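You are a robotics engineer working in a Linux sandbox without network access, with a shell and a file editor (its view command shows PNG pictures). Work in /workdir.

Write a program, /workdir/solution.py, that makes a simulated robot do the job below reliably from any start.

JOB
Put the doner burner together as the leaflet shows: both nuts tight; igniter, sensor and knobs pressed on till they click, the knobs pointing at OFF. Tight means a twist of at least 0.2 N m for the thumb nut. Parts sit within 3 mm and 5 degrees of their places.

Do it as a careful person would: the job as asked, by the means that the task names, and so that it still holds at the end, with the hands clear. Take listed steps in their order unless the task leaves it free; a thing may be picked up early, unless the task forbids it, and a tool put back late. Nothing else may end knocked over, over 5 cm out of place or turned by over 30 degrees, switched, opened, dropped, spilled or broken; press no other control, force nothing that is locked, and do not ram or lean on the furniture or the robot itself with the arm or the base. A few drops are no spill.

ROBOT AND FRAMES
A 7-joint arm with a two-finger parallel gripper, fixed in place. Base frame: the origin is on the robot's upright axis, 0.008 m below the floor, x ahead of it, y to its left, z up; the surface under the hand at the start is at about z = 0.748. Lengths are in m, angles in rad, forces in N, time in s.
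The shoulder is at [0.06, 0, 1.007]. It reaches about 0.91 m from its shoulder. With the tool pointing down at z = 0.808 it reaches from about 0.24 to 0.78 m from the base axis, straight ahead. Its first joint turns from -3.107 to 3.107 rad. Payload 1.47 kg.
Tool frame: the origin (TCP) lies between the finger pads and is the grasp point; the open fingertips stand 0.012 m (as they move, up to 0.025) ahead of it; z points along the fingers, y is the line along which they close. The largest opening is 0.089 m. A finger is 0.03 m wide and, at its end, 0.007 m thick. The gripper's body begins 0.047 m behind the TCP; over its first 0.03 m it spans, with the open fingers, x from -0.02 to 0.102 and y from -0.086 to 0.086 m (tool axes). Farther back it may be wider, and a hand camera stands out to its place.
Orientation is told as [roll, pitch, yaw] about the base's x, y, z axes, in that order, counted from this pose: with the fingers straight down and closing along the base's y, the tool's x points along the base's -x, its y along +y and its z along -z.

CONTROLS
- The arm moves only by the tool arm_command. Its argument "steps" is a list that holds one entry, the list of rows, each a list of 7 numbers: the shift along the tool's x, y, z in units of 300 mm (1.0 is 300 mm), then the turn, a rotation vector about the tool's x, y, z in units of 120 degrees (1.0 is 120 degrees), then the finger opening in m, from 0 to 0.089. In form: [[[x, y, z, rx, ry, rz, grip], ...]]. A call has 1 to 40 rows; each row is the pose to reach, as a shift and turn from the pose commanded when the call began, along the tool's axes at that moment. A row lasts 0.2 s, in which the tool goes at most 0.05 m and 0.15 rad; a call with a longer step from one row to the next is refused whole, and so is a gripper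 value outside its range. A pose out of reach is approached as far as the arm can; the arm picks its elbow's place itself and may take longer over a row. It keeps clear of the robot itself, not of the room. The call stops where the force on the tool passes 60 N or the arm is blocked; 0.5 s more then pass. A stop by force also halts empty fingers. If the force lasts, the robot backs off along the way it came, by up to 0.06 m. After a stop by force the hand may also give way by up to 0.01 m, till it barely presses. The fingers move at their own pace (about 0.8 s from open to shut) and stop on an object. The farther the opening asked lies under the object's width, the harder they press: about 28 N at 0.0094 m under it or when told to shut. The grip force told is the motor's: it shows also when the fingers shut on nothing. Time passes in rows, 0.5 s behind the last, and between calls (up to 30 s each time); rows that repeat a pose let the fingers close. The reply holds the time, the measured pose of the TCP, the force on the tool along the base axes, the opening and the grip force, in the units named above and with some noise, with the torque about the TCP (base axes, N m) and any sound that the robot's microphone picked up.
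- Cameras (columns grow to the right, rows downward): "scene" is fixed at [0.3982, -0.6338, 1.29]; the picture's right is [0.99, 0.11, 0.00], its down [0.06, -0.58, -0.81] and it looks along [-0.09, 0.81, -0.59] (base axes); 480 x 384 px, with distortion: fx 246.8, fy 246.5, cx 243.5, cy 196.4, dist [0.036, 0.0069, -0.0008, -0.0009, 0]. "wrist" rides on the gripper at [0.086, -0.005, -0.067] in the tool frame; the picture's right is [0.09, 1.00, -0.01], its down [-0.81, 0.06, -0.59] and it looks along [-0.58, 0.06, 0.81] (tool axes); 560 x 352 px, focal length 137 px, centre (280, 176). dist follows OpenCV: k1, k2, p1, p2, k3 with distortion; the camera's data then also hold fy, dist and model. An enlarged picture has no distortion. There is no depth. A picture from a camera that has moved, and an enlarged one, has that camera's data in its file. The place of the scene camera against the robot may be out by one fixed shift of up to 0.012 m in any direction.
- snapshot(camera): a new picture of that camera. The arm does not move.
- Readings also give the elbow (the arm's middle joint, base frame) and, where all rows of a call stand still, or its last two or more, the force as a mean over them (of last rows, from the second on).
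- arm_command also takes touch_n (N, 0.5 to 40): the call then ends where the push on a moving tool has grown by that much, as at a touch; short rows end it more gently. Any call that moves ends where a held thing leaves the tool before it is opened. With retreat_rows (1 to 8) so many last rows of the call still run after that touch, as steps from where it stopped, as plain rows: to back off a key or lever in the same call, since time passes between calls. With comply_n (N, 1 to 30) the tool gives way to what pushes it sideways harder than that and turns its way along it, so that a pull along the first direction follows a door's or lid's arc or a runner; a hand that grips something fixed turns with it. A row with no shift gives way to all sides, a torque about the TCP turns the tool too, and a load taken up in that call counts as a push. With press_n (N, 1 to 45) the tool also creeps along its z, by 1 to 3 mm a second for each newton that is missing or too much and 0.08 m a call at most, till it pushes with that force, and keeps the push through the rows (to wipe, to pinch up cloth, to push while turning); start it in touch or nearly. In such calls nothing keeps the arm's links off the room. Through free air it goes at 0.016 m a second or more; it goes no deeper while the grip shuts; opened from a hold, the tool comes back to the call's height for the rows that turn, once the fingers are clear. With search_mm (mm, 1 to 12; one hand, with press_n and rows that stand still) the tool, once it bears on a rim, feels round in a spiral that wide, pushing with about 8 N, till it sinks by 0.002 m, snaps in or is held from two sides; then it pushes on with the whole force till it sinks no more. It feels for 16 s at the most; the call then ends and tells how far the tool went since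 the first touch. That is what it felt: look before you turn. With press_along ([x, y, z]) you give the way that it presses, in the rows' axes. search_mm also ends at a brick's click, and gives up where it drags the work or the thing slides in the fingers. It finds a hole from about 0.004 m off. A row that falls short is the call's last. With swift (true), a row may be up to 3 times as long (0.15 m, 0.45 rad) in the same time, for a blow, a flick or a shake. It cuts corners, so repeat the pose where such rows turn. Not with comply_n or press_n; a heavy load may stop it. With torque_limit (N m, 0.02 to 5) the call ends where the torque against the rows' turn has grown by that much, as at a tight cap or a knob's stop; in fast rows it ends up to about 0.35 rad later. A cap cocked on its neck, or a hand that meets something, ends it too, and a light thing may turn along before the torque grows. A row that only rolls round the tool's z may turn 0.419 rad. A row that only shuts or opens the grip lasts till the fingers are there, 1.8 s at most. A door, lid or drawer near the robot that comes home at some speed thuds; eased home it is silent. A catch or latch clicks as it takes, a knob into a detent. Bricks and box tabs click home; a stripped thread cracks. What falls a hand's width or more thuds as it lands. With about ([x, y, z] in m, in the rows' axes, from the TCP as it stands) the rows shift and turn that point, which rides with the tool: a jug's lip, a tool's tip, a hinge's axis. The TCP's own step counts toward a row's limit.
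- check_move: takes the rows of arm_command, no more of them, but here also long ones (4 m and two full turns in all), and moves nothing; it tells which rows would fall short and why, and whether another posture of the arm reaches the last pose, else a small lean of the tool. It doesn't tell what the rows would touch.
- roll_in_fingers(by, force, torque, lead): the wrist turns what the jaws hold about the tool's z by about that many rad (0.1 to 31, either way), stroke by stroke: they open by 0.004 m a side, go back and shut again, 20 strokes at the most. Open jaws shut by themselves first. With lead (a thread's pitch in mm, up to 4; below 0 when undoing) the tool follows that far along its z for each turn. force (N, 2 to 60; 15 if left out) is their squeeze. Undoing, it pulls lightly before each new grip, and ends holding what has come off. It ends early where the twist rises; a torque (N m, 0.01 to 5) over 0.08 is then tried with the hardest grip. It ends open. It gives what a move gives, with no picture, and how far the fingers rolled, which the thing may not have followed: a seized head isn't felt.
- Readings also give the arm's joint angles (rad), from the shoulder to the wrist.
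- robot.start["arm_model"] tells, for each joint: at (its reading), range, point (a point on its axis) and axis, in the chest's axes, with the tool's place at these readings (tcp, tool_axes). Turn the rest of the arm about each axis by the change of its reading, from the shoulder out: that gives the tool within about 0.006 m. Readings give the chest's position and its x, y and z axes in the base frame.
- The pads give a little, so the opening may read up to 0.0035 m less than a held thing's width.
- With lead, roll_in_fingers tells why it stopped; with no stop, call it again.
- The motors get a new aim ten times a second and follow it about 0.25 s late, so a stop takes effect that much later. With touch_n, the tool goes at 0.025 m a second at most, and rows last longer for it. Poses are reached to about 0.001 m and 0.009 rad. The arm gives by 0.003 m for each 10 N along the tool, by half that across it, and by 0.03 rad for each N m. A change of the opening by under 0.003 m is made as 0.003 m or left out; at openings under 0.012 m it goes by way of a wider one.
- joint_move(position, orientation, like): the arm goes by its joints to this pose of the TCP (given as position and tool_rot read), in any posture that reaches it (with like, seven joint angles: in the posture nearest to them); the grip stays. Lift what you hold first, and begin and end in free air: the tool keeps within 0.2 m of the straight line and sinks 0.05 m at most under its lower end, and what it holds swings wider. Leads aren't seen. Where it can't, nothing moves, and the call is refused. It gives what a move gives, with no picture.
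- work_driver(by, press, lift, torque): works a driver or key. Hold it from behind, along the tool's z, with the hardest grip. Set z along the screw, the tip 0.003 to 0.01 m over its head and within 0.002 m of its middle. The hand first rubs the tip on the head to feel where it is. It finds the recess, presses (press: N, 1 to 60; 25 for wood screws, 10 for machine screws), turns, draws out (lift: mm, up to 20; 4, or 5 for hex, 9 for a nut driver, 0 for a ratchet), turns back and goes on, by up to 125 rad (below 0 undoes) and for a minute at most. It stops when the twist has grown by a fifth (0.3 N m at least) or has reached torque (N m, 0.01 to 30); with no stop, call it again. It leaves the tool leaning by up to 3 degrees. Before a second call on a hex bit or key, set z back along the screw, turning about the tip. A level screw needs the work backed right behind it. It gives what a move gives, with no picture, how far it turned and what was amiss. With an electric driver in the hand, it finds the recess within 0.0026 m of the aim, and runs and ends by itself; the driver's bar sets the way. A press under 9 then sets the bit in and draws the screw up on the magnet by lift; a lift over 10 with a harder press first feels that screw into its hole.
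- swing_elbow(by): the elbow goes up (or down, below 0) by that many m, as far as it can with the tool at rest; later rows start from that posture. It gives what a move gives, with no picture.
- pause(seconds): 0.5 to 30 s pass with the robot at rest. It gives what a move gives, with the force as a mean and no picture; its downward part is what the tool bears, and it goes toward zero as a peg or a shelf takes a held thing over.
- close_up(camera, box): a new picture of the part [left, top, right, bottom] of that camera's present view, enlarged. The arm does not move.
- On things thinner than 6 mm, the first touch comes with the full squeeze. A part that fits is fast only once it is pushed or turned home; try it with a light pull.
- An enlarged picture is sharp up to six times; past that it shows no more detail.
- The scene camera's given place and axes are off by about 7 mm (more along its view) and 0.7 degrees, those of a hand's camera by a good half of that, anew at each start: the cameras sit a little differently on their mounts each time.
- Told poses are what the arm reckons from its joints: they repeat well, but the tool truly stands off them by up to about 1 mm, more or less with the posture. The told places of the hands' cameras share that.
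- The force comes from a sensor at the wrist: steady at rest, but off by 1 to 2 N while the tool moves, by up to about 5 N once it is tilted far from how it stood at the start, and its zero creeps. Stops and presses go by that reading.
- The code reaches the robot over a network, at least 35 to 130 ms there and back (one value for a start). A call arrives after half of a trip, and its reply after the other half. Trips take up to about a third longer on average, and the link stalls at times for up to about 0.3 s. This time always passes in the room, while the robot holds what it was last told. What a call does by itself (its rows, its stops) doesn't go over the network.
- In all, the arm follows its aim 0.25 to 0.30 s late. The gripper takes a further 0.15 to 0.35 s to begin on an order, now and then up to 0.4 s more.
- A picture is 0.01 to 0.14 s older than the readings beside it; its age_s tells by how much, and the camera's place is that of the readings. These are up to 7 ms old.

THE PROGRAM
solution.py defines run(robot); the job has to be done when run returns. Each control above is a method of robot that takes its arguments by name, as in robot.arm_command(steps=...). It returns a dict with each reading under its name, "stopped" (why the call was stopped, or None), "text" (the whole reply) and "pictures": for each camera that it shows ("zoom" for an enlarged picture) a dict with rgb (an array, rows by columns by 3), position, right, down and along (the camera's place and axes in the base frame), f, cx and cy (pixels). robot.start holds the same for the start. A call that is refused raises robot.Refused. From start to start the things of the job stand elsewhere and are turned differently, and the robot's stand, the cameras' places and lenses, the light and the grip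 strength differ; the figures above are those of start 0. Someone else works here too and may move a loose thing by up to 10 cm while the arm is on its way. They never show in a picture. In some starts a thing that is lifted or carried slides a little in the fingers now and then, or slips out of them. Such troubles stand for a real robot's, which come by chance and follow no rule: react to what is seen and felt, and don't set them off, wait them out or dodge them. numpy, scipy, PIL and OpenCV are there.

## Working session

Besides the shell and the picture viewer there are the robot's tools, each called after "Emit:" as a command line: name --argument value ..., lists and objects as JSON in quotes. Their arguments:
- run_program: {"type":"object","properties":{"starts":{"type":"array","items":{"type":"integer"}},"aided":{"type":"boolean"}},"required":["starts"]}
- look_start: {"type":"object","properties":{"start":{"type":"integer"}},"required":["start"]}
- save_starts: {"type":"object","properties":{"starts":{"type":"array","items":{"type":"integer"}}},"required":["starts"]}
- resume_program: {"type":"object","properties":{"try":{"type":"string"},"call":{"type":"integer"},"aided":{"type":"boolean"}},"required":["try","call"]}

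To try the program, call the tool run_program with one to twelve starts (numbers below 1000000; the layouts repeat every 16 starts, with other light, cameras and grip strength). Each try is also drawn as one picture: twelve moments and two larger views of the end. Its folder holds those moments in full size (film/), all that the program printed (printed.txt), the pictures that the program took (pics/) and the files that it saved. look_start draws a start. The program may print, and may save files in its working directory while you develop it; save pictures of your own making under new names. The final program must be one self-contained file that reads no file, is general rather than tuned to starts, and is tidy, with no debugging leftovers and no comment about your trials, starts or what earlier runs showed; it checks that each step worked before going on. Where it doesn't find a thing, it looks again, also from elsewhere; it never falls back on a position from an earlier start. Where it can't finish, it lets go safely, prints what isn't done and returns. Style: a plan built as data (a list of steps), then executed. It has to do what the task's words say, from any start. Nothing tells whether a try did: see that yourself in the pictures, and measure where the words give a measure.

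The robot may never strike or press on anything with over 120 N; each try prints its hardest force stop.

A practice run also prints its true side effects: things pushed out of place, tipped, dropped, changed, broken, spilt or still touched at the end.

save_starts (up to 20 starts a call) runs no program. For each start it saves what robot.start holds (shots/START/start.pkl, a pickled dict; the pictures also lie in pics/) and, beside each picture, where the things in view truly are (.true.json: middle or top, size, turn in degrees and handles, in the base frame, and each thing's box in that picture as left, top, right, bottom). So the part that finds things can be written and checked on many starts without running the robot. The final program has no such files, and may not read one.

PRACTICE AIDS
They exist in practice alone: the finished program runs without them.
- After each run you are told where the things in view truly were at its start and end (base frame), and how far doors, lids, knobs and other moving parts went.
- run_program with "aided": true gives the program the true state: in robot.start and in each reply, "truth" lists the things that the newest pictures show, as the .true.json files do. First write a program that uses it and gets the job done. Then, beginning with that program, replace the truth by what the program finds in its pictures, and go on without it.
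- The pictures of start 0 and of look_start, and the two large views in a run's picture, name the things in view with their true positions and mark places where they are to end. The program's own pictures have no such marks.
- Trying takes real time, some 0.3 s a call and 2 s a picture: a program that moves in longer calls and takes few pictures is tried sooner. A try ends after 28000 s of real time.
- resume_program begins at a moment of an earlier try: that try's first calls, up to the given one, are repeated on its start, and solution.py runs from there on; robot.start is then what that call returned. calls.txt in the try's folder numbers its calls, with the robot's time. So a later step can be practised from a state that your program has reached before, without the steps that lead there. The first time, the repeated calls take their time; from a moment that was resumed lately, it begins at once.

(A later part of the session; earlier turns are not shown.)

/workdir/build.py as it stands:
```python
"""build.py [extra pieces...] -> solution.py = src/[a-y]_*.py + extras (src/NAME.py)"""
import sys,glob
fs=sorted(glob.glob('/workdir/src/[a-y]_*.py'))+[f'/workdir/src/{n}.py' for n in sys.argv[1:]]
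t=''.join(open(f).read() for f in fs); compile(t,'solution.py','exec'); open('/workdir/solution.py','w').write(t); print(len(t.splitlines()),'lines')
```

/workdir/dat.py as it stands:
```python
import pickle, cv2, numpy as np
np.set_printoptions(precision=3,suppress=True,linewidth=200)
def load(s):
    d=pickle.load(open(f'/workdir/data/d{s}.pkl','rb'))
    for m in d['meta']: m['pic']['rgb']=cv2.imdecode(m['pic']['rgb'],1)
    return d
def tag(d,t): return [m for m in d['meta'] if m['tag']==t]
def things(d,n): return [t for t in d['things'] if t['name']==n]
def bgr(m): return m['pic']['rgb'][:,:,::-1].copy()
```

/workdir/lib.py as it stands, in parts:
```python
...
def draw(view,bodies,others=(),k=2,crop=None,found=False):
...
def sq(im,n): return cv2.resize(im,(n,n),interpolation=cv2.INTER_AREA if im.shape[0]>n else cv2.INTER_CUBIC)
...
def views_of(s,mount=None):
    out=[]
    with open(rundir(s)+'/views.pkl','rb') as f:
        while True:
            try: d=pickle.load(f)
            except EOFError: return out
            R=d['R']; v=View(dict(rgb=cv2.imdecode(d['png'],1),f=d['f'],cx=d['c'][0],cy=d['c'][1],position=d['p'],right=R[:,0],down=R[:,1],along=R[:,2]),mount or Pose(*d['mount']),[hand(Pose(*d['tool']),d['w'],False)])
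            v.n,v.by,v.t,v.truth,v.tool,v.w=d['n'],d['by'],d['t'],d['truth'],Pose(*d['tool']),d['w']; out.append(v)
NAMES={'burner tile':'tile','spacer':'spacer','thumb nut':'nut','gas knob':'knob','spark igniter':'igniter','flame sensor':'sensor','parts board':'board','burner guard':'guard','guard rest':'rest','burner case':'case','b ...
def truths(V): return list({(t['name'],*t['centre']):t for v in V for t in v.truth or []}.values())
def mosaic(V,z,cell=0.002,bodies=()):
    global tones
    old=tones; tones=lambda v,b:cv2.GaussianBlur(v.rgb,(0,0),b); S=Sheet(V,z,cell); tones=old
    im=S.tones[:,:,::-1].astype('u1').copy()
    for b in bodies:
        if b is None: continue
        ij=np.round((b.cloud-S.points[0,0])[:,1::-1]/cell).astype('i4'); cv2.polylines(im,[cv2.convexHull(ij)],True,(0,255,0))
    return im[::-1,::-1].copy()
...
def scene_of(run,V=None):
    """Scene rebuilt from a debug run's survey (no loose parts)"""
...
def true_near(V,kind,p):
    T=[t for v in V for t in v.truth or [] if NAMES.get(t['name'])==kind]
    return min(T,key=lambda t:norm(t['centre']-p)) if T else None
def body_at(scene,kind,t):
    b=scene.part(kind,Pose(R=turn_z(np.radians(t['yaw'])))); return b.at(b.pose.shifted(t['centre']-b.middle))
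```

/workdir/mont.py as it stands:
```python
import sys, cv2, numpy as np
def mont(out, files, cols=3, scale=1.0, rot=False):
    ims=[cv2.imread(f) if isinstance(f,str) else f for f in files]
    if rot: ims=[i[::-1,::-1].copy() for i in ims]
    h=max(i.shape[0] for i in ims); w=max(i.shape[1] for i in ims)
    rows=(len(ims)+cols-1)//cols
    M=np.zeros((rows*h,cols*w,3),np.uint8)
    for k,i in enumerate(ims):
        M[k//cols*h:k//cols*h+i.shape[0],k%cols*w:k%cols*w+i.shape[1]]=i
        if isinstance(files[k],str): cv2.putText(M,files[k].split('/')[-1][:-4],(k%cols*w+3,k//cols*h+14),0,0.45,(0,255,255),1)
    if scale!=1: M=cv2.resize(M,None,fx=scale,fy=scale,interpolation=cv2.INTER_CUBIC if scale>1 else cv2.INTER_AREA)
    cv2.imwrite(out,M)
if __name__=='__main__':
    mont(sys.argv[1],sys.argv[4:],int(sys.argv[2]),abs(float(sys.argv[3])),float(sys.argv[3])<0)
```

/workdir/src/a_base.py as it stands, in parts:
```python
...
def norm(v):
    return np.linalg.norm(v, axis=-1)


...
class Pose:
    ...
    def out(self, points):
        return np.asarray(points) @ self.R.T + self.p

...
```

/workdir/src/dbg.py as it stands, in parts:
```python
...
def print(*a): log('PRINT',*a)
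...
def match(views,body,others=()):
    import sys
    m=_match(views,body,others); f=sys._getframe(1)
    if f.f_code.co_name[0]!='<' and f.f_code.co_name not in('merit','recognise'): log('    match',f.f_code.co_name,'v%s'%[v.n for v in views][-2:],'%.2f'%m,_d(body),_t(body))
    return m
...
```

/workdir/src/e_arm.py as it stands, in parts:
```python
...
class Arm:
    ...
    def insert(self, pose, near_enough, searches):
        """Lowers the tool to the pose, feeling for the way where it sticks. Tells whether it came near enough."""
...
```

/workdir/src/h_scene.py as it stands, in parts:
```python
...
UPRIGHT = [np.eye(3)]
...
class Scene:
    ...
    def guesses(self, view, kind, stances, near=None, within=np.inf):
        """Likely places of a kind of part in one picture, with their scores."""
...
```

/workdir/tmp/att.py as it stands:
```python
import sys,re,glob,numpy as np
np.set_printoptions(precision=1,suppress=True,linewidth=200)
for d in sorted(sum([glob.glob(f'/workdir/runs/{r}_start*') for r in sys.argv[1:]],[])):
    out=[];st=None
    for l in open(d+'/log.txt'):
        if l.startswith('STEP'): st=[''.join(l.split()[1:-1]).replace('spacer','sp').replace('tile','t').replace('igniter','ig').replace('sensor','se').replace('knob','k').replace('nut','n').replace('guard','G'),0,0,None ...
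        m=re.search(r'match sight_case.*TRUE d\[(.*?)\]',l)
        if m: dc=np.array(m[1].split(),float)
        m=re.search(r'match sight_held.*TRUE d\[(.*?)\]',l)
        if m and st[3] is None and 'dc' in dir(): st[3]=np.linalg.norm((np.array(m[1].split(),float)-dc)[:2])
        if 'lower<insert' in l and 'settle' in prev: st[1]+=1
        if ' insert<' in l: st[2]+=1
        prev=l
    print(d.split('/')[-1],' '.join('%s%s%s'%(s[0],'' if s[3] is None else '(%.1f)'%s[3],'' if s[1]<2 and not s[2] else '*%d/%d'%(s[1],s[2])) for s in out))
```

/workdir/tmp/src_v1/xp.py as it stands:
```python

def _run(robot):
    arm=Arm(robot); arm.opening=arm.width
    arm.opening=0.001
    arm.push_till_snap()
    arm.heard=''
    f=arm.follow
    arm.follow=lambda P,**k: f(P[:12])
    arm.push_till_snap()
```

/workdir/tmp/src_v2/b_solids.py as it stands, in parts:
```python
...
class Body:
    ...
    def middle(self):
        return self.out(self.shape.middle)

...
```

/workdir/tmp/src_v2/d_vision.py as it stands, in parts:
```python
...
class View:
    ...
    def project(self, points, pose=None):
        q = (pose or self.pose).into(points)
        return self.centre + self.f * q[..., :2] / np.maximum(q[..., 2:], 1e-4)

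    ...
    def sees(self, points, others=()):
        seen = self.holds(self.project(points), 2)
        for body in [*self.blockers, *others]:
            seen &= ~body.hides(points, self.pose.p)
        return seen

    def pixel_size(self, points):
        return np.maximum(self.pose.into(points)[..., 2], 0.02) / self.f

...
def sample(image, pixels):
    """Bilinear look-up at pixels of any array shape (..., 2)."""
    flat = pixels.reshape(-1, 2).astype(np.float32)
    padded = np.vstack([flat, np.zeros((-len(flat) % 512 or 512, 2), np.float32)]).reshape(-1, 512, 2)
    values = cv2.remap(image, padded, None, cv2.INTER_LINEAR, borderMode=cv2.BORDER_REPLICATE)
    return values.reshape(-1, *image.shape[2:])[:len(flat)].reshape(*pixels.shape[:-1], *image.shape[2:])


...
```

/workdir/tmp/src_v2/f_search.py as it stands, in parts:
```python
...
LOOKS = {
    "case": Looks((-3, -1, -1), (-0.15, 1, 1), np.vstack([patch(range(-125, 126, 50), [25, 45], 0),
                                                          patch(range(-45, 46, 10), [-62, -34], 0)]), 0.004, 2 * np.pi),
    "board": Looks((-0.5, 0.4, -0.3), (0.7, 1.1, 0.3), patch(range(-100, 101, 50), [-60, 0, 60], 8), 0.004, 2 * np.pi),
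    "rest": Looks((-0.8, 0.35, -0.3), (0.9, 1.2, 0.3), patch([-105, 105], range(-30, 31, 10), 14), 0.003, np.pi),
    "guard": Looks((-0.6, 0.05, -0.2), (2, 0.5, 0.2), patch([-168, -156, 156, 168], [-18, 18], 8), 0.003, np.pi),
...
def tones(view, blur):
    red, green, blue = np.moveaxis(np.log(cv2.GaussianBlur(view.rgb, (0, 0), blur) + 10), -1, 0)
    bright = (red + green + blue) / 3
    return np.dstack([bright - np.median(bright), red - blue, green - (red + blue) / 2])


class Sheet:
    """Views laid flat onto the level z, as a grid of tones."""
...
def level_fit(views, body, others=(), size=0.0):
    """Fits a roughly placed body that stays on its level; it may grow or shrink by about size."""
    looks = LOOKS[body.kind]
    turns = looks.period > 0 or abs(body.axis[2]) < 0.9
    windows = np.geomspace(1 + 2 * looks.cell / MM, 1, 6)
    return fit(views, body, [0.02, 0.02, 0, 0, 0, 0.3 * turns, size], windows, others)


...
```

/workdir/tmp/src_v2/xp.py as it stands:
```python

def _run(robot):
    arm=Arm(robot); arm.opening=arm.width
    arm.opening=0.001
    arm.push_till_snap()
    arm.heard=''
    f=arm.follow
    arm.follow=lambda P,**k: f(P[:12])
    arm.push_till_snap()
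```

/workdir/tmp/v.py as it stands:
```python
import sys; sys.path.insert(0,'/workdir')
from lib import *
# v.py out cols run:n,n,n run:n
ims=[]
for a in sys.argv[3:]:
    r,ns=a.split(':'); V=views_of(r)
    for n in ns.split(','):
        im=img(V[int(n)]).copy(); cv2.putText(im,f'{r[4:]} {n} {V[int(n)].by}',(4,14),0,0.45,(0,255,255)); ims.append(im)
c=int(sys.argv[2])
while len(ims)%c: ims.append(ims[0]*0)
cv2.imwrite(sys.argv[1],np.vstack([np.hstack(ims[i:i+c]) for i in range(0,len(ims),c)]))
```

```bash
cd /workdir && cat > tmp/c1.py <<'EOF'
import sys; sys.path.insert(0,'/workdir')
from lib import *
run='023_start12'; V=views_of(run); sc=scene_of(run,V); S=[v for v in V if v.by=='sweep'][:15]
print('rest',sc.rest and sc.rest.middle, true_near(V,'rest',np.zeros(3)))
for kind in ('sensor','igniter'):
    leads=[(*g,v) for v in S for g in sc.guesses(v,kind,UPRIGHT)]
    for s,g,v in sorted(leads,key=lambda l:-l[0])[:8]:
        p=level_fit([v],g); print(kind,v.n,'%.2f %.2f'%(s,match([v],p)),p.middle.round(3), true_near(V,kind,p.middle)['centre'])
cv2.imwrite('tmp/o.png',mosaic(S,sc.table_z+0.01,0.002,[sc.rest,sc.board,sc.case]))
EOF
python3 tmp/c1.py; ./ctx 023_start15 "PICK guard" 0 22; ./ctx 023_start14 "STEP tile 1" 0 45 1 200 | grep -E "STEP|PRINT|PICK|RECOG|grip<|lower"
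```

```text
rest [ 0.532 -0.084  0.746] {'name': 'guard rest', 'centre': [0.533, -0.084, 0.745], 'size': [0.231, 0.075, 0.014], 'yaw': -89.0, 'tilt': 0, 'foot_top_z': [0.738, 0.752]}
sensor 6 0.53 0.53 [0.536 0.021 0.764] [0.574, -0.551, 0.773]
sensor 6 0.49 0.46 [0.517 0.025 0.764] [0.574, -0.551, 0.773]
sensor 13 0.46 0.47 [ 0.6   -0.534  0.772] [0.574, -0.551, 0.773]
sensor 6 0.45 0.47 [0.566 0.027 0.764] [0.574, -0.551, 0.773]
sensor 6 0.37 0.46 [ 0.535 -0.009  0.764] [0.574, -0.551, 0.773]
sensor 5 0.34 0.37 [ 0.602 -0.362  0.772] [0.574, -0.551, 0.773]
sensor 13 0.33 0.29 [ 0.603 -0.425  0.772] [0.574, -0.551, 0.773]
sensor 6 0.32 0.40 [ 0.534 -0.055  0.764] [0.574, -0.551, 0.773]
igniter 13 0.61 0.74 [ 0.609 -0.473  0.773] [0.609, -0.474, 0.773]
igniter 6 0.39 0.33 [ 0.528 -0.024  0.765] [0.679, -0.006, 0.812]
igniter 6 0.38 0.55 [0.519 0.007 0.765] [0.679, -0.006, 0.812]
igniter 5 0.36 0.51 [ 0.549 -0.029  0.765] [0.679, -0.006, 0.812]
igniter 5 0.36 0.50 [ 0.548 -0.062  0.765] [0.679, -0.006, 0.812]
igniter 11 0.35 0.45 [0.665 0.277 0.765] [0.68, -0.006, 0.811]
igniter 11 0.35 0.49 [0.739 0.222 0.765] [0.68, -0.006, 0.811]
igniter 1 0.33 0.44 [0.363 0.083 0.765] [0.679, -0.006, 0.812]
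 PICK guard[ 0.54 -0.0516 0.753 ] yaw86 tilt0 lean0 roll1.5 play14
 t497.6 go<fly_over [ 0.5384 -0.0511 0.8247] y1.52 l0.02 q3 0.04 q7 1.52 F [ 0.4 -0.1 0.4] T [0.02 0.07 0.01] w68.9 0
 match pick v[105] 0.77 guard[ 0.5397 -0.0515 0.7531] yaw86 tilt0 TRUE d[ 0.3 -0.5 0.9] yaw-94 tilt0
 t498.9 go<settle [ 0.5371 -0.0504 0.7831] y1.51 l0.02 q3 0.09 q7 1.54 F [0.5 0.1 0.3] T [ 0. 0.07 -0.01] w68.9 0
 t499.6 go<settle [ 0.5395 -0.0516 0.7866] y1.51 l0.01 q3 0.08 q7 1.56 F [0. 0.2 0.2] T [-0.01 0.02 0. ] w68.9 0
 t500.4 go<settle [ 0.5406 -0.0513 0.7878] y1.51 l0.01 q3 0.08 q7 1.56 F [0.3 0.3 0.1] T [-0.04 0.05 0. ] w68.9 0
 t501.8 lower<pick [ 0.5398 -0.0514 0.7681] y1.51 l0.01 q3 0.07 q7 1.57 F [ 0.2 -0.2 0.4] T [0.04 0.04 0.01] w68.9 0
 t503.4 grip<pick [ 0.5396 -0.0514 0.7682] y1.51 l0.01 q3 0.07 q7 1.57 F [ 0. -0.1 0.7] T [0.19 0.05 0.04] w54.2 28
 t504.6 go<pick [ 0.5402 -0.0512 0.7891] y1.51 l0.01 q3 0.07 q7 1.56 F [0.3 0. 0. ] T [-0.01 0.05 -0.01] w46.9 1
 t504.9 go<fly_over [ 0.5401 -0.0513 0.7887] y1.51 l0.01 q3 0.07 q7 1.56 F [ 0.3 -0.1 0.1] T [ 0.01 0.04 -0.01] w43.7 0 stopped in row 1: the held thing left the tool
PRINT guard: the arm was stopped (stopped in row 1: the held thing left the tool; the commanded pose is now the measured one)
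 t506.7 rise<free_hand [ 0.5402 -0.0512 0.8745] y1.50 l0.01 q3 0.07 q7 1.54 F [0.5 0.3 0.4] T [-0.03 0.06 -0.01] w43.7 0
STEP guard cpu68
 t509.4 go<fly_over [ 0.4905 -0.1367 0.8929] y2.88 l0.00 q3 0.04 q7 -0.04 F [0.6 0.4 0.3] T [-0.04 0.1 0.01] w43.7 0
 t511.1 go<fly_over [0.501 0.0446 0.8926] y-3.00 l0.01 q3 0.23 q7 -0.03 F [0.5 0. 0.4] T [ 0. 0.07 -0.01] w43.7 0
 RECOG inspect v[106, 107] guard[ 0.5399 -0.0514 0.7399] yaw86 tilt1 -> guard[ 0.5355 -0.0512 0.7376] yaw86 tilt2 0.60 TRUE d[ 2.5 -0.8 16.4] yaw-94 tilt3
PRINT guard: the fingers find no way to the guard
 t514.7 rise<free_hand [0.5011 0.0444 0.8929] y-3.00 l0.00 q3 0.23 q7 -0.03 F [-0. 0.2 0.1] T [ 0. 0. -0.01] w43.7 0
STEP guard cpu71
 t516.3 go<fly_over [ 0.4855 -0.1368 0.8891] y2.86 l0.01 q3 0.02 q7 -0.04 F [0.2 0.1 0.2] T [-0.01 0.03 0. ] w43.7 0
 t518.2 go<fly_over [0.4982 0.0453 0.8914] y-3.01 l0.00 q3 0.21 q7 -0.04 F [0.1 0.2 0.1] T [-0.02 0.02 -0.01] w43.7 0
 RECOG inspect v[108, 109] guard[ 0.5355 -0.0512 0.7376] yaw86 tilt2 -> guard[ 0.5353 -0.054 0.7372] yaw86 tilt4 0.61 TRUE d[ 2.7 2. 16.8] yaw-94 tilt3
PRINT guard: the fingers find no way to the guard
STEP tile 1 cpu47
 RECOG inspect v[37, 38] tile[0.7765 0.4115 0.7516] yaw78 tilt0 -> tile[0.7767 0.4116 0.7523] yaw78 tilt0 0.89 TRUE d[ 0.3 0.4 -0.3] yaw78 tilt0
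PRINT tile 1: the fingers find no way to the tile
STEP tile 1 cpu48
 RECOG inspect v[39, 40] tile[0.5607 0.4541 0.7516] yaw101 tilt0 -> tile[0.5608 0.4539 0.7527] yaw101 tilt0 0.85 TRUE d[ 0.2 0.1 -0.7] yaw101 tilt0
 PICK tile[0.5608 0.4539 0.7527] yaw101 tilt0 lean0 roll-1.0 play14
 t157.7 lower<pick [0.5606 0.454 0.7746] y-1.39 l0.01 q3 0.21 q7 -0.93 F [-0.2 0.5 0. ] T [-0.07 -0.01 -0.01] w58.9 0
 t159.3 grip<pick [0.5606 0.4541 0.7747] y-1.39 l0.01 q3 0.21 q7 -0.93 F [-0.2 0.5 -0.1] T [-0.07 0. -0.01] w34.7 0
 t160.7 grip<pick [0.5606 0.4541 0.7747] y-1.39 l0.01 q3 0.21 q7 -0.93 F [-0.1 0.5 -0.1] T [-0.06 0. 0. ] w58.9 0
PRINT tile 1: the fingers did not get hold of the tile
STEP tile 1 cpu49
 RECOG inspect v[42, 43] tile[0.2972 0.3958 0.7516] yaw51 tilt0 -> tile[0.2977 0.3962 0.7524] yaw51 tilt0 0.91 TRUE d[ 0.3 -0.2 -0.4] yaw51 tilt0
 PICK tile[0.2977 0.3962 0.7524] yaw51 tilt0 lean0 roll0.1 play14
 t175.1 lower<pick [0.2979 0.3964 0.7747] y-2.25 l0.00 q3 0.13 q7 0.19 F [-0.1 0.2 0. ] T [-0.03 -0.01 -0.01] w58.9 0
 t176.7 grip<pick [0.2979 0.3965 0.7747] y-2.25 l0.00 q3 0.13 q7 0.19 F [-0. 0.2 0.1] T [-0.05 -0.02 -0.02] w45.3 27
 t187.5 lower<insert [0.6972 0.2946 0.8234] y-1.25 l0.02 q3 0.12 q7 -1.42 F [-0.1 0.3 0.1] T [-0.07 -0.01 -0.01] w45.3 26 stopped in row 4: TOUCH
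 t188.9 lower<insert [0.6968 0.2937 0.823 ] y-1.25 l0.02 q3 0.12 q7 -1.43 F [-0.3 0.3 0.2] T [-0.06 -0.02 -0.01] w45.3 26 stopped in row 2: TOUCH
```

View /workdir/tmp/o.png

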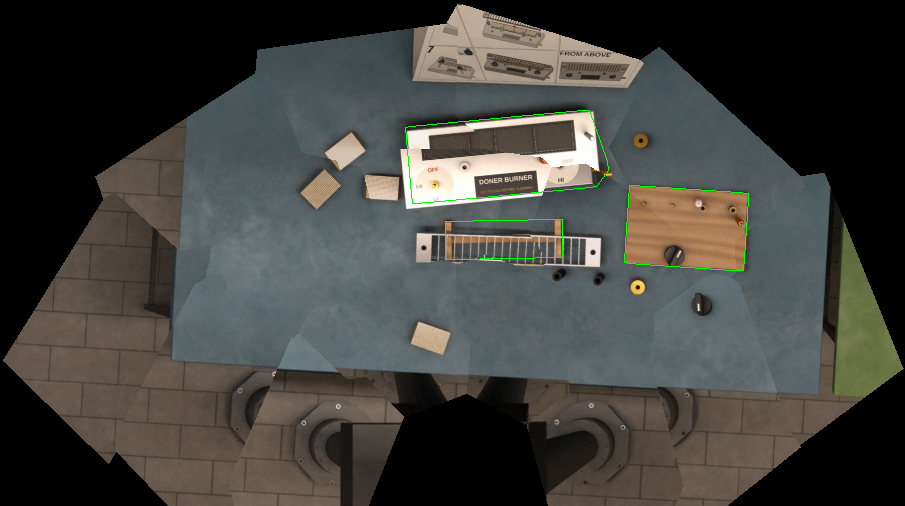

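```bash
cd /workdir && cat > tmp/c1.py <<'EOF'
import sys; sys.path.insert(0,'/workdir')
from lib import *
run='023_start12'; V=views_of(run); sc=scene_of(run,V); S=[v for v in V if v.by=='sweep'][:15]
t=true_near(V,'sensor',np.zeros(3)); b=body_at(sc,'sensor',t); ims=[]
for v in S:
    if v.sees(b.middle[None])[0]:
        p=level_fit([v],b)
        G=sc.guesses(v,'sensor',UPRIGHT,b.middle,0.015)
        sh=Sheet([v],b.middle[2],0.001); i=norm(sh.points-b.middle).argmin()
        print(v.n,match([v],p),[(round(s,2),g.middle.round(3)) for s,g in G], (sh.tones.reshape(-1,3)[i]-sc.table_tone).round(2), v.pixel_size(b.middle))
        ims.append(sq(draw(v,[p],k=6,crop=0.1),450))
cv2.imwrite('tmp/o.png',np.hstack(ims))
EOF
python3 tmp/c1.py
```

```text
13 0.7656664699676112 [(np.float32(0.37), array([ 0.573, -0.552,  0.772]))] [-0.31  1.71  0.12] 0.0008240168750190309
14 0.7594179958252613 [(np.float32(0.27), array([ 0.574, -0.564,  0.772]))] [-1.    2.38  0.27] 0.0008945946972082034
```

View /workdir/tmp/o.png

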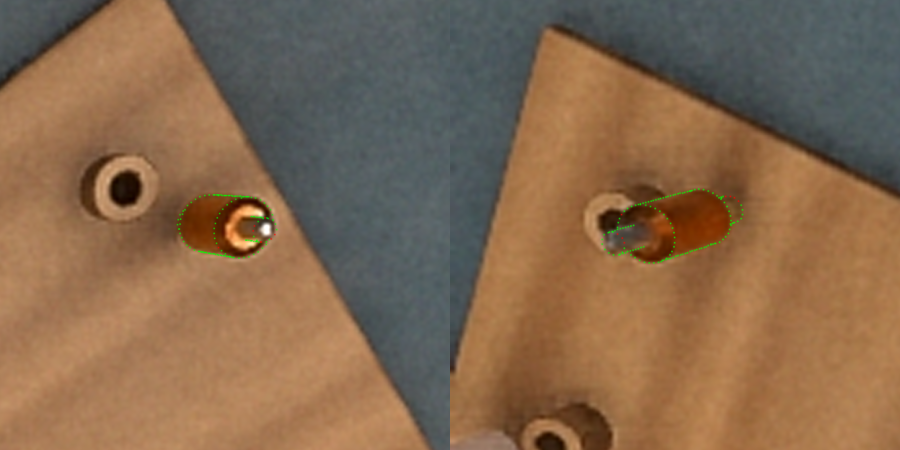

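```bash
cd /workdir && ls -d runs/*/views.pkl | sed 's/runs\///; s/\/views.pkl//' | tr '\n' ' '; echo; ls data | head -40 | tr '\n' ' '; cat dat.py | head -40; sed -n 1,40p tmp/b7.py
```

```text
013_start17 013_start21 015_start21 016_start0 016_start1 016_start2 016_start3 016_start4 016_start6 016_start7 016_start8 021_start2 021_start9 023_start10 023_start11 023_start12 023_start13 023_start14 023_start15 
d0.pkl d1.pkl d10.pkl d11.pkl d12.pkl d13.pkl d14.pkl d15.pkl d2.pkl d3.pkl d4.pkl d5.pkl d6.pkl d7.pkl d8.pkl d9.pkl import pickle, cv2, numpy as np
np.set_printoptions(precision=3,suppress=True,linewidth=200)
def load(s):
    d=pickle.load(open(f'/workdir/data/d{s}.pkl','rb'))
    for m in d['meta']: m['pic']['rgb']=cv2.imdecode(m['pic']['rgb'],1)
    return d
def tag(d,t): return [m for m in d['meta'] if m['tag']==t]
def things(d,n): return [t for t in d['things'] if t['name']==n]
def bgr(m): return m['pic']['rgb'][:,:,::-1].copy()
import os; os.environ['OMP_NUM_THREADS']='1'; os.environ['OPENBLAS_NUM_THREADS']='1'
import sys; sys.path.insert(0,'/workdir')
from lib import *
np.set_printoptions(precision=1,suppress=True,linewidth=200)
E={}
for run,n,kind,d,prior,t,sc in pickle.load(open('tmp/helds.pkl','rb')):
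    tool=Pose(*d['tool']); views=[View(d,blockers=[hand(tool,d['w'],False)])]
    b=Body(kind,SHAPES[kind],Pose(R=turn_z(np.radians(prior['yaw']))),sc); b=b.at(b.pose.shifted(prior['centre']-b.middle))
    m0=match(views,b); t0=time.time()
    b1=in_fingers(views[0],b,tool); m1=match(views,b1); dt=time.time()-t0
    e=[(t['centre']-x.middle)*1000@tool.R for x in (b,b1)]
    E.setdefault(kind,[]).append((e,[m0,m1],dt))
    if norm(e[0]-e[1])>1.6 or norm(e[1])>2: print(run[4:],n,kind,'%.2f %.2f'%(m0,m1),*e,'rot',np.degrees(turn_vector(b1.pose.R@b.pose.R.T)@tool.R),t['tilt'],'lean%.0f'%np.degrees(angle_between(-UP,tool.R[:,2])))
for k,v in E.items():
    e=np.array([x[0] for x in v]); print(k,len(v),'median',*np.median(e,0),'mad',*np.abs(e-np.median(e,0)).mean(0),np.array([x[1] for x in v]).min(0)*100, np.mean([x[2] for x in v]))
```

```bash
cd /workdir && cat > tmp/b13.py <<'EOF'
import os; os.environ['OMP_NUM_THREADS']='1'; os.environ['OPENBLAS_NUM_THREADS']='1'
import sys; sys.path.insert(0,'/workdir')
from lib import *
np.set_printoptions(precision=2,suppress=True,linewidth=200)
runs=[d.split('/')[-2] for d in sorted(glob.glob('runs/*/views.pkl'))]
T={}
for run in runs:
    V=views_of(run); S=[v for v in V if v.by=='sweep'][:15]
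    if len(S)<15 or not S[0].truth: print('skip',run); continue
    sc=scene_of(run,V)
    for t in truths(S):
        k=NAMES.get(t['name'])
        if k in('sensor','igniter','nut','spacer','knob','tile'):
            b=body_at(sc,k,t)
            for v in S:
                P=b.out(LOOKS[k].swatches)
                if v.sees(P,[sc.case]).all():
                    x=np.median(sample(tones(v,0.6),v.project(P)),0)-sc.table_tone; T.setdefault(k,[]).append(x)
                    if k=='sensor': print(run,v.n,x,sc.table_tone)
for k,v in T.items(): print(k,len(v),*np.percentile(v,[0,5,50,95,100],axis=0))
EOF
python3 tmp/b13.py
```

```text
skip 013_start17
skip 013_start21
015_start21 14 [-0.46  0.94 -0.13] [ 0.   -0.21 -0.01]
016_start0 5 [-0.74  1.14 -0.  ] [ 0.   -0.18 -0.03]
016_start1 6 [-0.65  1.2  -0.14] [ 0.   -0.22  0.01]
016_start2 5 [-0.75  1.26 -0.  ] [-0.   -0.12  0.02]
016_start2 13 [-0.65  1.33  0.01] [-0.   -0.12  0.02]
016_start3 13 [-0.04  0.88 -0.11] [ 0.   -0.08  0.03]
016_start4 12 [-0.63  1.12 -0.23] [ 0.   -0.24  0.08]
016_start4 13 [-0.83  1.34 -0.29] [ 0.   -0.24  0.08]
016_start6 5 [-0.35  1.15 -0.14] [ 0.   -0.18  0.01]
016_start7 12 [-0.42  1.13  0.03] [ 0.   -0.17  0.01]
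016_start7 13 [-0.71  1.48  0.08] [ 0.   -0.17  0.01]
016_start8 12 [-0.44  0.87  0.02] [-0.   -0.12  0.04]
016_start8 13 [-0.71  1.54  0.08] [-0.   -0.12  0.04]
021_start2 5 [-0.8   1.28 -0.  ] [ 0.   -0.12  0.02]
021_start2 13 [-0.65  1.3   0.01] [ 0.   -0.12  0.02]
021_start9 5 [-0.22  0.93 -0.02] [-0.   -0.11  0.05]
023_start10 5 [-0.66  1.52  0.09] [ 0.   -0.21  0.07]
023_start10 12 [-0.69  1.46  0.06] [ 0.   -0.21  0.07]
023_start10 13 [-0.67  1.62  0.09] [ 0.   -0.21  0.07]
023_start11 12 [-0.82  1.68  0.08] [ 0.   -0.3  -0.02]
023_start11 13 [-0.69  1.07  0.02] [ 0.   -0.3  -0.02]
023_start12 13 [-0.42  1.62  0.14] [-0.   -0.1   0.03]
023_start12 14 [-0.86  2.29  0.28] [-0.   -0.1   0.03]
023_start13 5 [-0.6   1.36 -0.04] [ 0.   -0.05  0.04]
023_start13 6 [-0.56  1.35 -0.03] [ 0.   -0.05  0.04]
023_start14 5 [-0.74  1.52 -0.08] [ 0.   -0.28  0.01]
023_start15 13 [-0.02  0.97 -0.05] [ 0.   -0.14 -0.  ]
tile 105 [ 0.15  0.12 -0.04] [ 0.26  0.19 -0.03] [0.48 0.4  0.01] [0.75 0.55 0.07] [0.9  0.6  0.08]
spacer 61 [-1.73  0.   -0.06] [-1.7   0.1  -0.05] [-1.3   0.22 -0.02] [-0.64  0.38  0.03] [-0.61  0.66  0.07]
nut 61 [-0.44  0.21  0.  ] [-0.35  0.25  0.01] [0.32 1.01 0.2 ] [0.67 1.65 0.39] [0.8  1.75 0.48]
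knob 56 [-0.99  0.17 -0.06] [-0.87  0.17 -0.06] [-0.43  0.25 -0.03] [-0.23  0.35  0.02] [-0.16  0.4   0.03]
igniter 26 [ 0.03  0.19 -0.05] [ 0.17  0.2  -0.04] [ 0.42  0.33 -0.03] [0.63 0.46 0.03] [0.7  0.49 0.04]
sensor 27 [-0.86  0.87 -0.29] [-0.83  0.89 -0.21] [-0.65  1.3  -0.  ] [-0.09  1.66  0.12] [-0.02  2.29  0.28]
```

```bash
cd /workdir && ./ctx 023_start10 "PICK sensor" 0 40 1 200; python3 tmp/att.py 023
```

```text
 PICK sensor[ 0.6708 -0.3037 0.7665] yaw0 tilt0 lean0 roll0.1 play14
 t406.9 go<fly_over [ 0.6712 -0.3034 0.8321] y2.62 l0.00 q3 -0.42 q7 -0.10 F [-0.4 0.2 0.3] T [-0.03 -0.04 0.01] w26.9 0
 match pick v[86] 0.86 sensor[ 0.671 -0.3038 0.7665] yaw0 tilt0 TRUE d[-1. -0.2 -0.5] yaw-55 tilt0
 t407.9 go<settle [ 0.6715 -0.3035 0.8289] y2.62 l0.00 q3 -0.42 q7 -0.10 F [-0.4 0.3 0.3] T [-0.04 -0.04 0. ] w26.9 0
 t408.7 go<settle [ 0.6711 -0.3047 0.829 ] y2.62 l0.00 q3 -0.42 q7 -0.10 F [-0.4 0.3 0.3] T [-0.04 -0.04 0.01] w26.9 0
 t409.6 go<settle [ 0.6707 -0.3031 0.8279] y2.62 l0.00 q3 -0.42 q7 -0.10 F [-0.2 0.3 0.3] T [-0.05 -0.02 0.01] w26.9 0
 t412.0 lower<pick [ 0.671 -0.3037 0.7839] y2.62 l0.00 q3 -0.43 q7 -0.12 F [-0.1 0.1 0.4] T [-0.01 -0.01 0. ] w26.9 0
 t413.7 grip<pick [ 0.6709 -0.3036 0.7839] y2.62 l0.01 q3 -0.43 q7 -0.13 F [-0.2 0.2 0.4] T [-0.02 -0.01 0.01] w12.2 26
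 t414.9 go<pick [ 0.6708 -0.3034 0.8039] y2.62 l0.01 q3 -0.43 q7 -0.12 F [ 0. 0.2 -0.1] T [-0.03 0.01 -0.01] w12.2 26
 t416.5 go<fly_over [ 0.6708 -0.3035 0.8901] y2.62 l0.00 q3 -0.45 q7 -0.09 F [-0.2 0.5 0.2] T [-0.07 -0.01 0. ] w2.0 0 heard: thud stopped in row 4: the held thing left the tool
PRINT sensor: the arm was stopped (stopped in row 4: the held thing left the tool; the commanded pose is now the measured one)
 t417.4 rise<free_hand [ 0.6708 -0.3035 0.8901] y2.62 l0.00 q3 -0.45 q7 -0.09 F [-0.2 0.3 0.2] T [-0.04 -0.01 0. ] w2.0 0
STEP sensor cpu64
 t419.2 go<fly_over [ 0.6692 -0.306 0.868 ] y1.88 l0.00 q3 -0.55 q7 0.60 F [-0.2 0.1 0.3] T [-0.01 -0.03 0. ] w2.0 0
 t422.4 go<fly_over [ 0.6726 -0.3049 0.868 ] y-2.81 l0.00 q3 -0.26 q7 -0.89 F [-0.2 0.5 0.1] T [-0.08 -0.01 0. ] w2.0 0
 RECOG inspect v[87, 88] sensor[ 0.6707 -0.3034 0.7655] yaw0 tilt0 -> sensor[ 0.6719 -0.3042 0.7669] yaw0 tilt0 0.81 TRUE d[-0.9 0.2 -0.9] yaw-63 tilt0
 PICK sensor[ 0.6719 -0.3042 0.7669] yaw0 tilt0 lean0 roll0.1 play14
 t425.7 go<fly_over [ 0.6714 -0.3045 0.8311] y2.61 l0.00 q3 -0.42 q7 -0.10 F [-0.1 0.5 0.2] T [-0.08 -0.01 0.02] w26.9 0
 match pick v[89] 0.86 sensor[ 0.6721 -0.3042 0.7669] yaw0 tilt0 TRUE d[-1.1 0.2 -0.9] yaw-63 tilt0
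 t426.7 go<settle [ 0.6721 -0.3046 0.8288] y2.62 l0.00 q3 -0.42 q7 -0.10 F [-0.2 0.2 0.2] T [-0.04 -0.03 0. ] w26.9 0
 t429.1 lower<pick [ 0.6714 -0.3048 0.7836] y2.62 l0.00 q3 -0.40 q7 -0.11 F [-0.1 0.5 0.3] T [-0.07 -0.01 0.01] w26.9 0
 t431.2 grip<pick [ 0.6714 -0.3047 0.7835] y2.62 l0.00 q3 -0.40 q7 -0.11 F [-0.2 0.4 0.5] T [-0.06 -0.03 0.01] w12.2 26
 t432.4 go<pick [ 0.6717 -0.3043 0.8042] y2.62 l0.00 q3 -0.41 q7 -0.11 F [-0.4 0.4 -0.2] T [-0.06 -0.05 0. ] w12.2 26
 t433.9 go<fly_over [ 0.6716 -0.3047 0.8887] y2.62 l0.00 q3 -0.42 q7 -0.08 F [-0.6 0.2 -0.6] T [-0.03 -0.07 0. ] w12.2 26
 t436.2 go<fly_over [ 0.7179 -0.0352 0.8885] y2.96 l0.01 q3 -0.35 q7 -0.00 F [-0.5 0. -0.2] T [-0.01 -0.07 0.01] w12.2 26
 match sight_case v[90] 0.76 case[0.7241 0.0263 0.7783] yaw-85 tilt0 TRUE d[-1.1 -0.3 -0.3] yaw-85 tilt0
 match sight_held v[91] 0.82 sensor[ 0.7162 -0.0333 0.8696] yaw20 tilt0 TRUE d[ 1.8 -0.7 1.4] yaw-43 tilt0
 t438.1 go<settle [ 0.7204 -0.0356 0.8427] y2.97 l0.00 q3 -0.33 q7 -0.01 F [-0.4 0.5 0.3] T [-0.07 -0.06 0.01] w12.2 26
 t439.6 lower<insert [ 0.7192 -0.0354 0.8343] y2.97 l0.01 q3 -0.33 q7 -0.01 F [-0.7 0.5 0.1] T [-0.05 0. 0.01] w12.2 26 stopped in row 5: TOUCH
 t440.7 lower<insert [ 0.7194 -0.0355 0.8346] y2.97 l0.01 q3 -0.33 q7 -0.01 F [-0.8 0.5 0.2] T [-0.05 0.02 0. ] w12.2 26 stopped in row 2: TOUCH
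 t443.8 insert<put_in [ 0.7183 -0.0354 0.8235] y2.96 l0.01 q3 -0.32 q7 -0.02 F [-2.3 1.3 3.8] T [-0.02 -0.04 0.01] w12.2 26 the tool went since the first touch: [-0.0014, 0.0001, -0.0112] stopped in r
 t444.6 lower<insert [ 0.7183 -0.0354 0.8251] y2.96 l0.01 q3 -0.32 q7 -0.02 F [-0.2 0.7 -0.1] T [-0.05 -0.04 0.01] w12.2 26
 t446.0 grip<let_go [ 0.7183 -0.0354 0.8252] y2.96 l0.01 q3 -0.32 q7 -0.02 F [-0.4 0.4 0. ] T [-0.07 -0.05 0. ] w19.0 0
 t447.5 let_go<put_in [ 0.7186 -0.0353 0.8658] y2.96 l0.01 q3 -0.33 q7 -0.01 F [-0.2 0.3 -0.1] T [-0.05 -0.02 0. ] w19.0 0
 t449.1 go<fly_over [ 0.718 -0.0359 0.9088] y2.29 l0.00 q3 -0.44 q7 0.64 F [-0.4 0.2 0. ] T [-0.03 -0.04 0.01] w19.0 0
 t452.3 go<fly_over [ 0.7209 -0.0345 0.9094] y-2.39 l0.00 q3 -0.15 q7 -0.85 F [-0.4 0.4 0.3] T [-0.06 -0.04 0. ] w19.0 0
 match sight_case v[94] 0.80 case[0.7241 0.0262 0.7783] yaw-85 tilt0 TRUE d[-1.1 -0.2 -0.3] yaw-85 tilt0
 RECOG inspect v[92, 93] sensor[ 0.7181 -0.034 0.8066] yaw20 tilt0 -> sensor[ 0.7176 -0.0344 0.8053] yaw20 tilt0 0.84 TRUE d[-0.6 -0.6 0.7] yaw-41 tilt0
 CHECKED sensor 2.2
 t455.3 go<fly_over [ 0.7186 -0.0337 0.8713] y2.96 l0.00 q3 -0.33 q7 0.00 F [-0.5 0.2 0.3] T [-0.04 -0.06 0. ] w16.3 0
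 match sight_case v[95] 0.76 case[0.7239 0.0261 0.7783] yaw-85 tilt0 TRUE d[-0.9 -0.1 -0.3] yaw-85 tilt0
023_start10 t1(2.2) t2(2.2) t3(0.5)*2/0 t4(2.6) ig(1.0)*1/1 se se(2.9)*1/1 sp1(1.8) sp2(2.3)*1/1 G(2.0)*1/1 n1(1.9) n2(1.7)*1/1 k1(1.8)*1/1 k2(1.2)
023_start11 t1(1.0) t2(1.9) t3(2.1) t4(2.1) ig(0.8) se(1.7)*1/1 sp1(0.5)*1/1 sp2(2.3) G(1.5) n1(1.3)*1/1 n2(2.7)*1/1 k1(1.4) k2(2.6)
023_start12 t1(1.2) t2(1.0) t3(1.6) t4(2.3) ig(0.7) se se se se se se
023_start13 t1(1.3) t2(1.6) t3(1.0) t4(1.2) ig(0.8) se(0.3) sp1(0.1) sp2(0.5) G(1.7) n1(0.5) n2(1.4) k1(0.4) k2(0.5)*1/1
023_start14 t1 t1 t1(1.5)*2/0 t2(1.2) t3 t3(1.4) t4 t4 t4 t4 t4 t4
023_start15 t1(1.6) t2(1.7) t3(0.7) t4(1.3) ig(1.3) se(1.0) sp1(0.9) sp2(2.7)*1/1 G G G G G G
```

```bash
cd /workdir && python3 tmp/v.py tmp/o.png 2 023_start15:103,104,106,107
```

```text
(no output)
```

View /workdir/tmp/o.png

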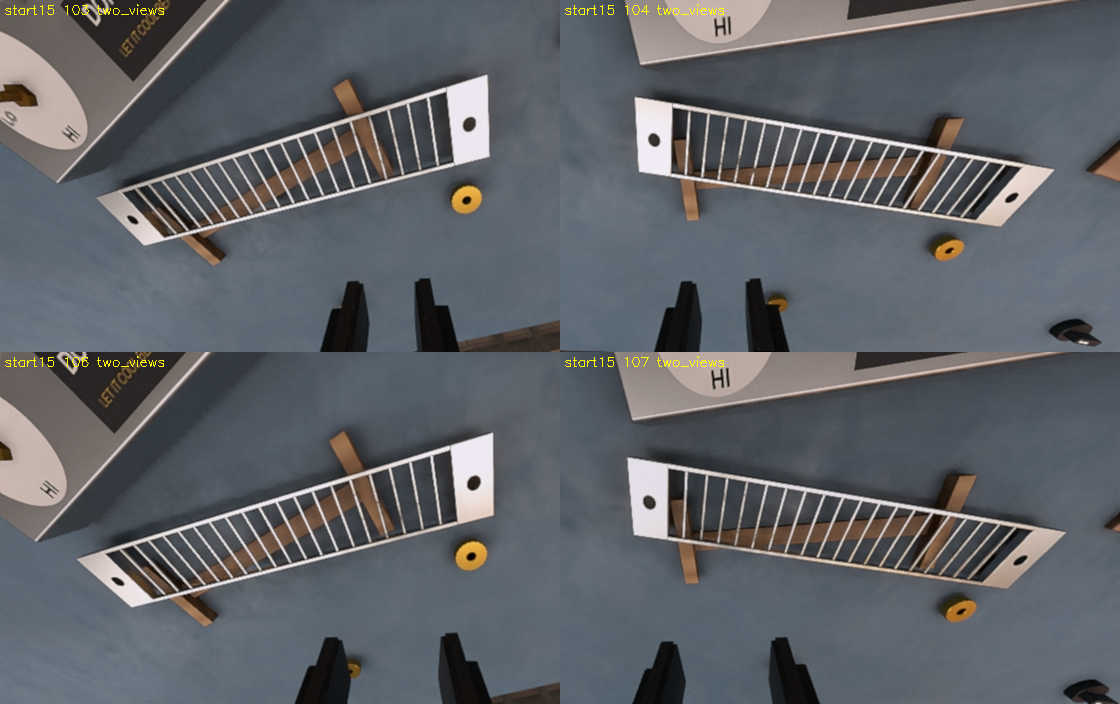

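```bash
cd /workdir && cp -r src tmp/src_v3 && ls src && cat tmp/xp.sh
```

```text
a_base.py
b_solids.py
c_shapes.py
collect.py
d_vision.py
dbg.py
e_arm.py
exp1.py
exp2.py
exp3.py
f_search.py
g_eye.py
h_scene.py
i_grasps.py
j_plan.py
k_looking.py
l_fitting.py
m_run.py
xp.py
#!/bin/sh
# experiment: body of run(robot) on stdin, with arm defined
cd /workdir; { echo; echo "def _run(robot):"; echo "    arm=Arm(robot); arm.opening=arm.width"; sed 's/^/    /'; } > src/xp.py; python3 build.py dbg xp
```

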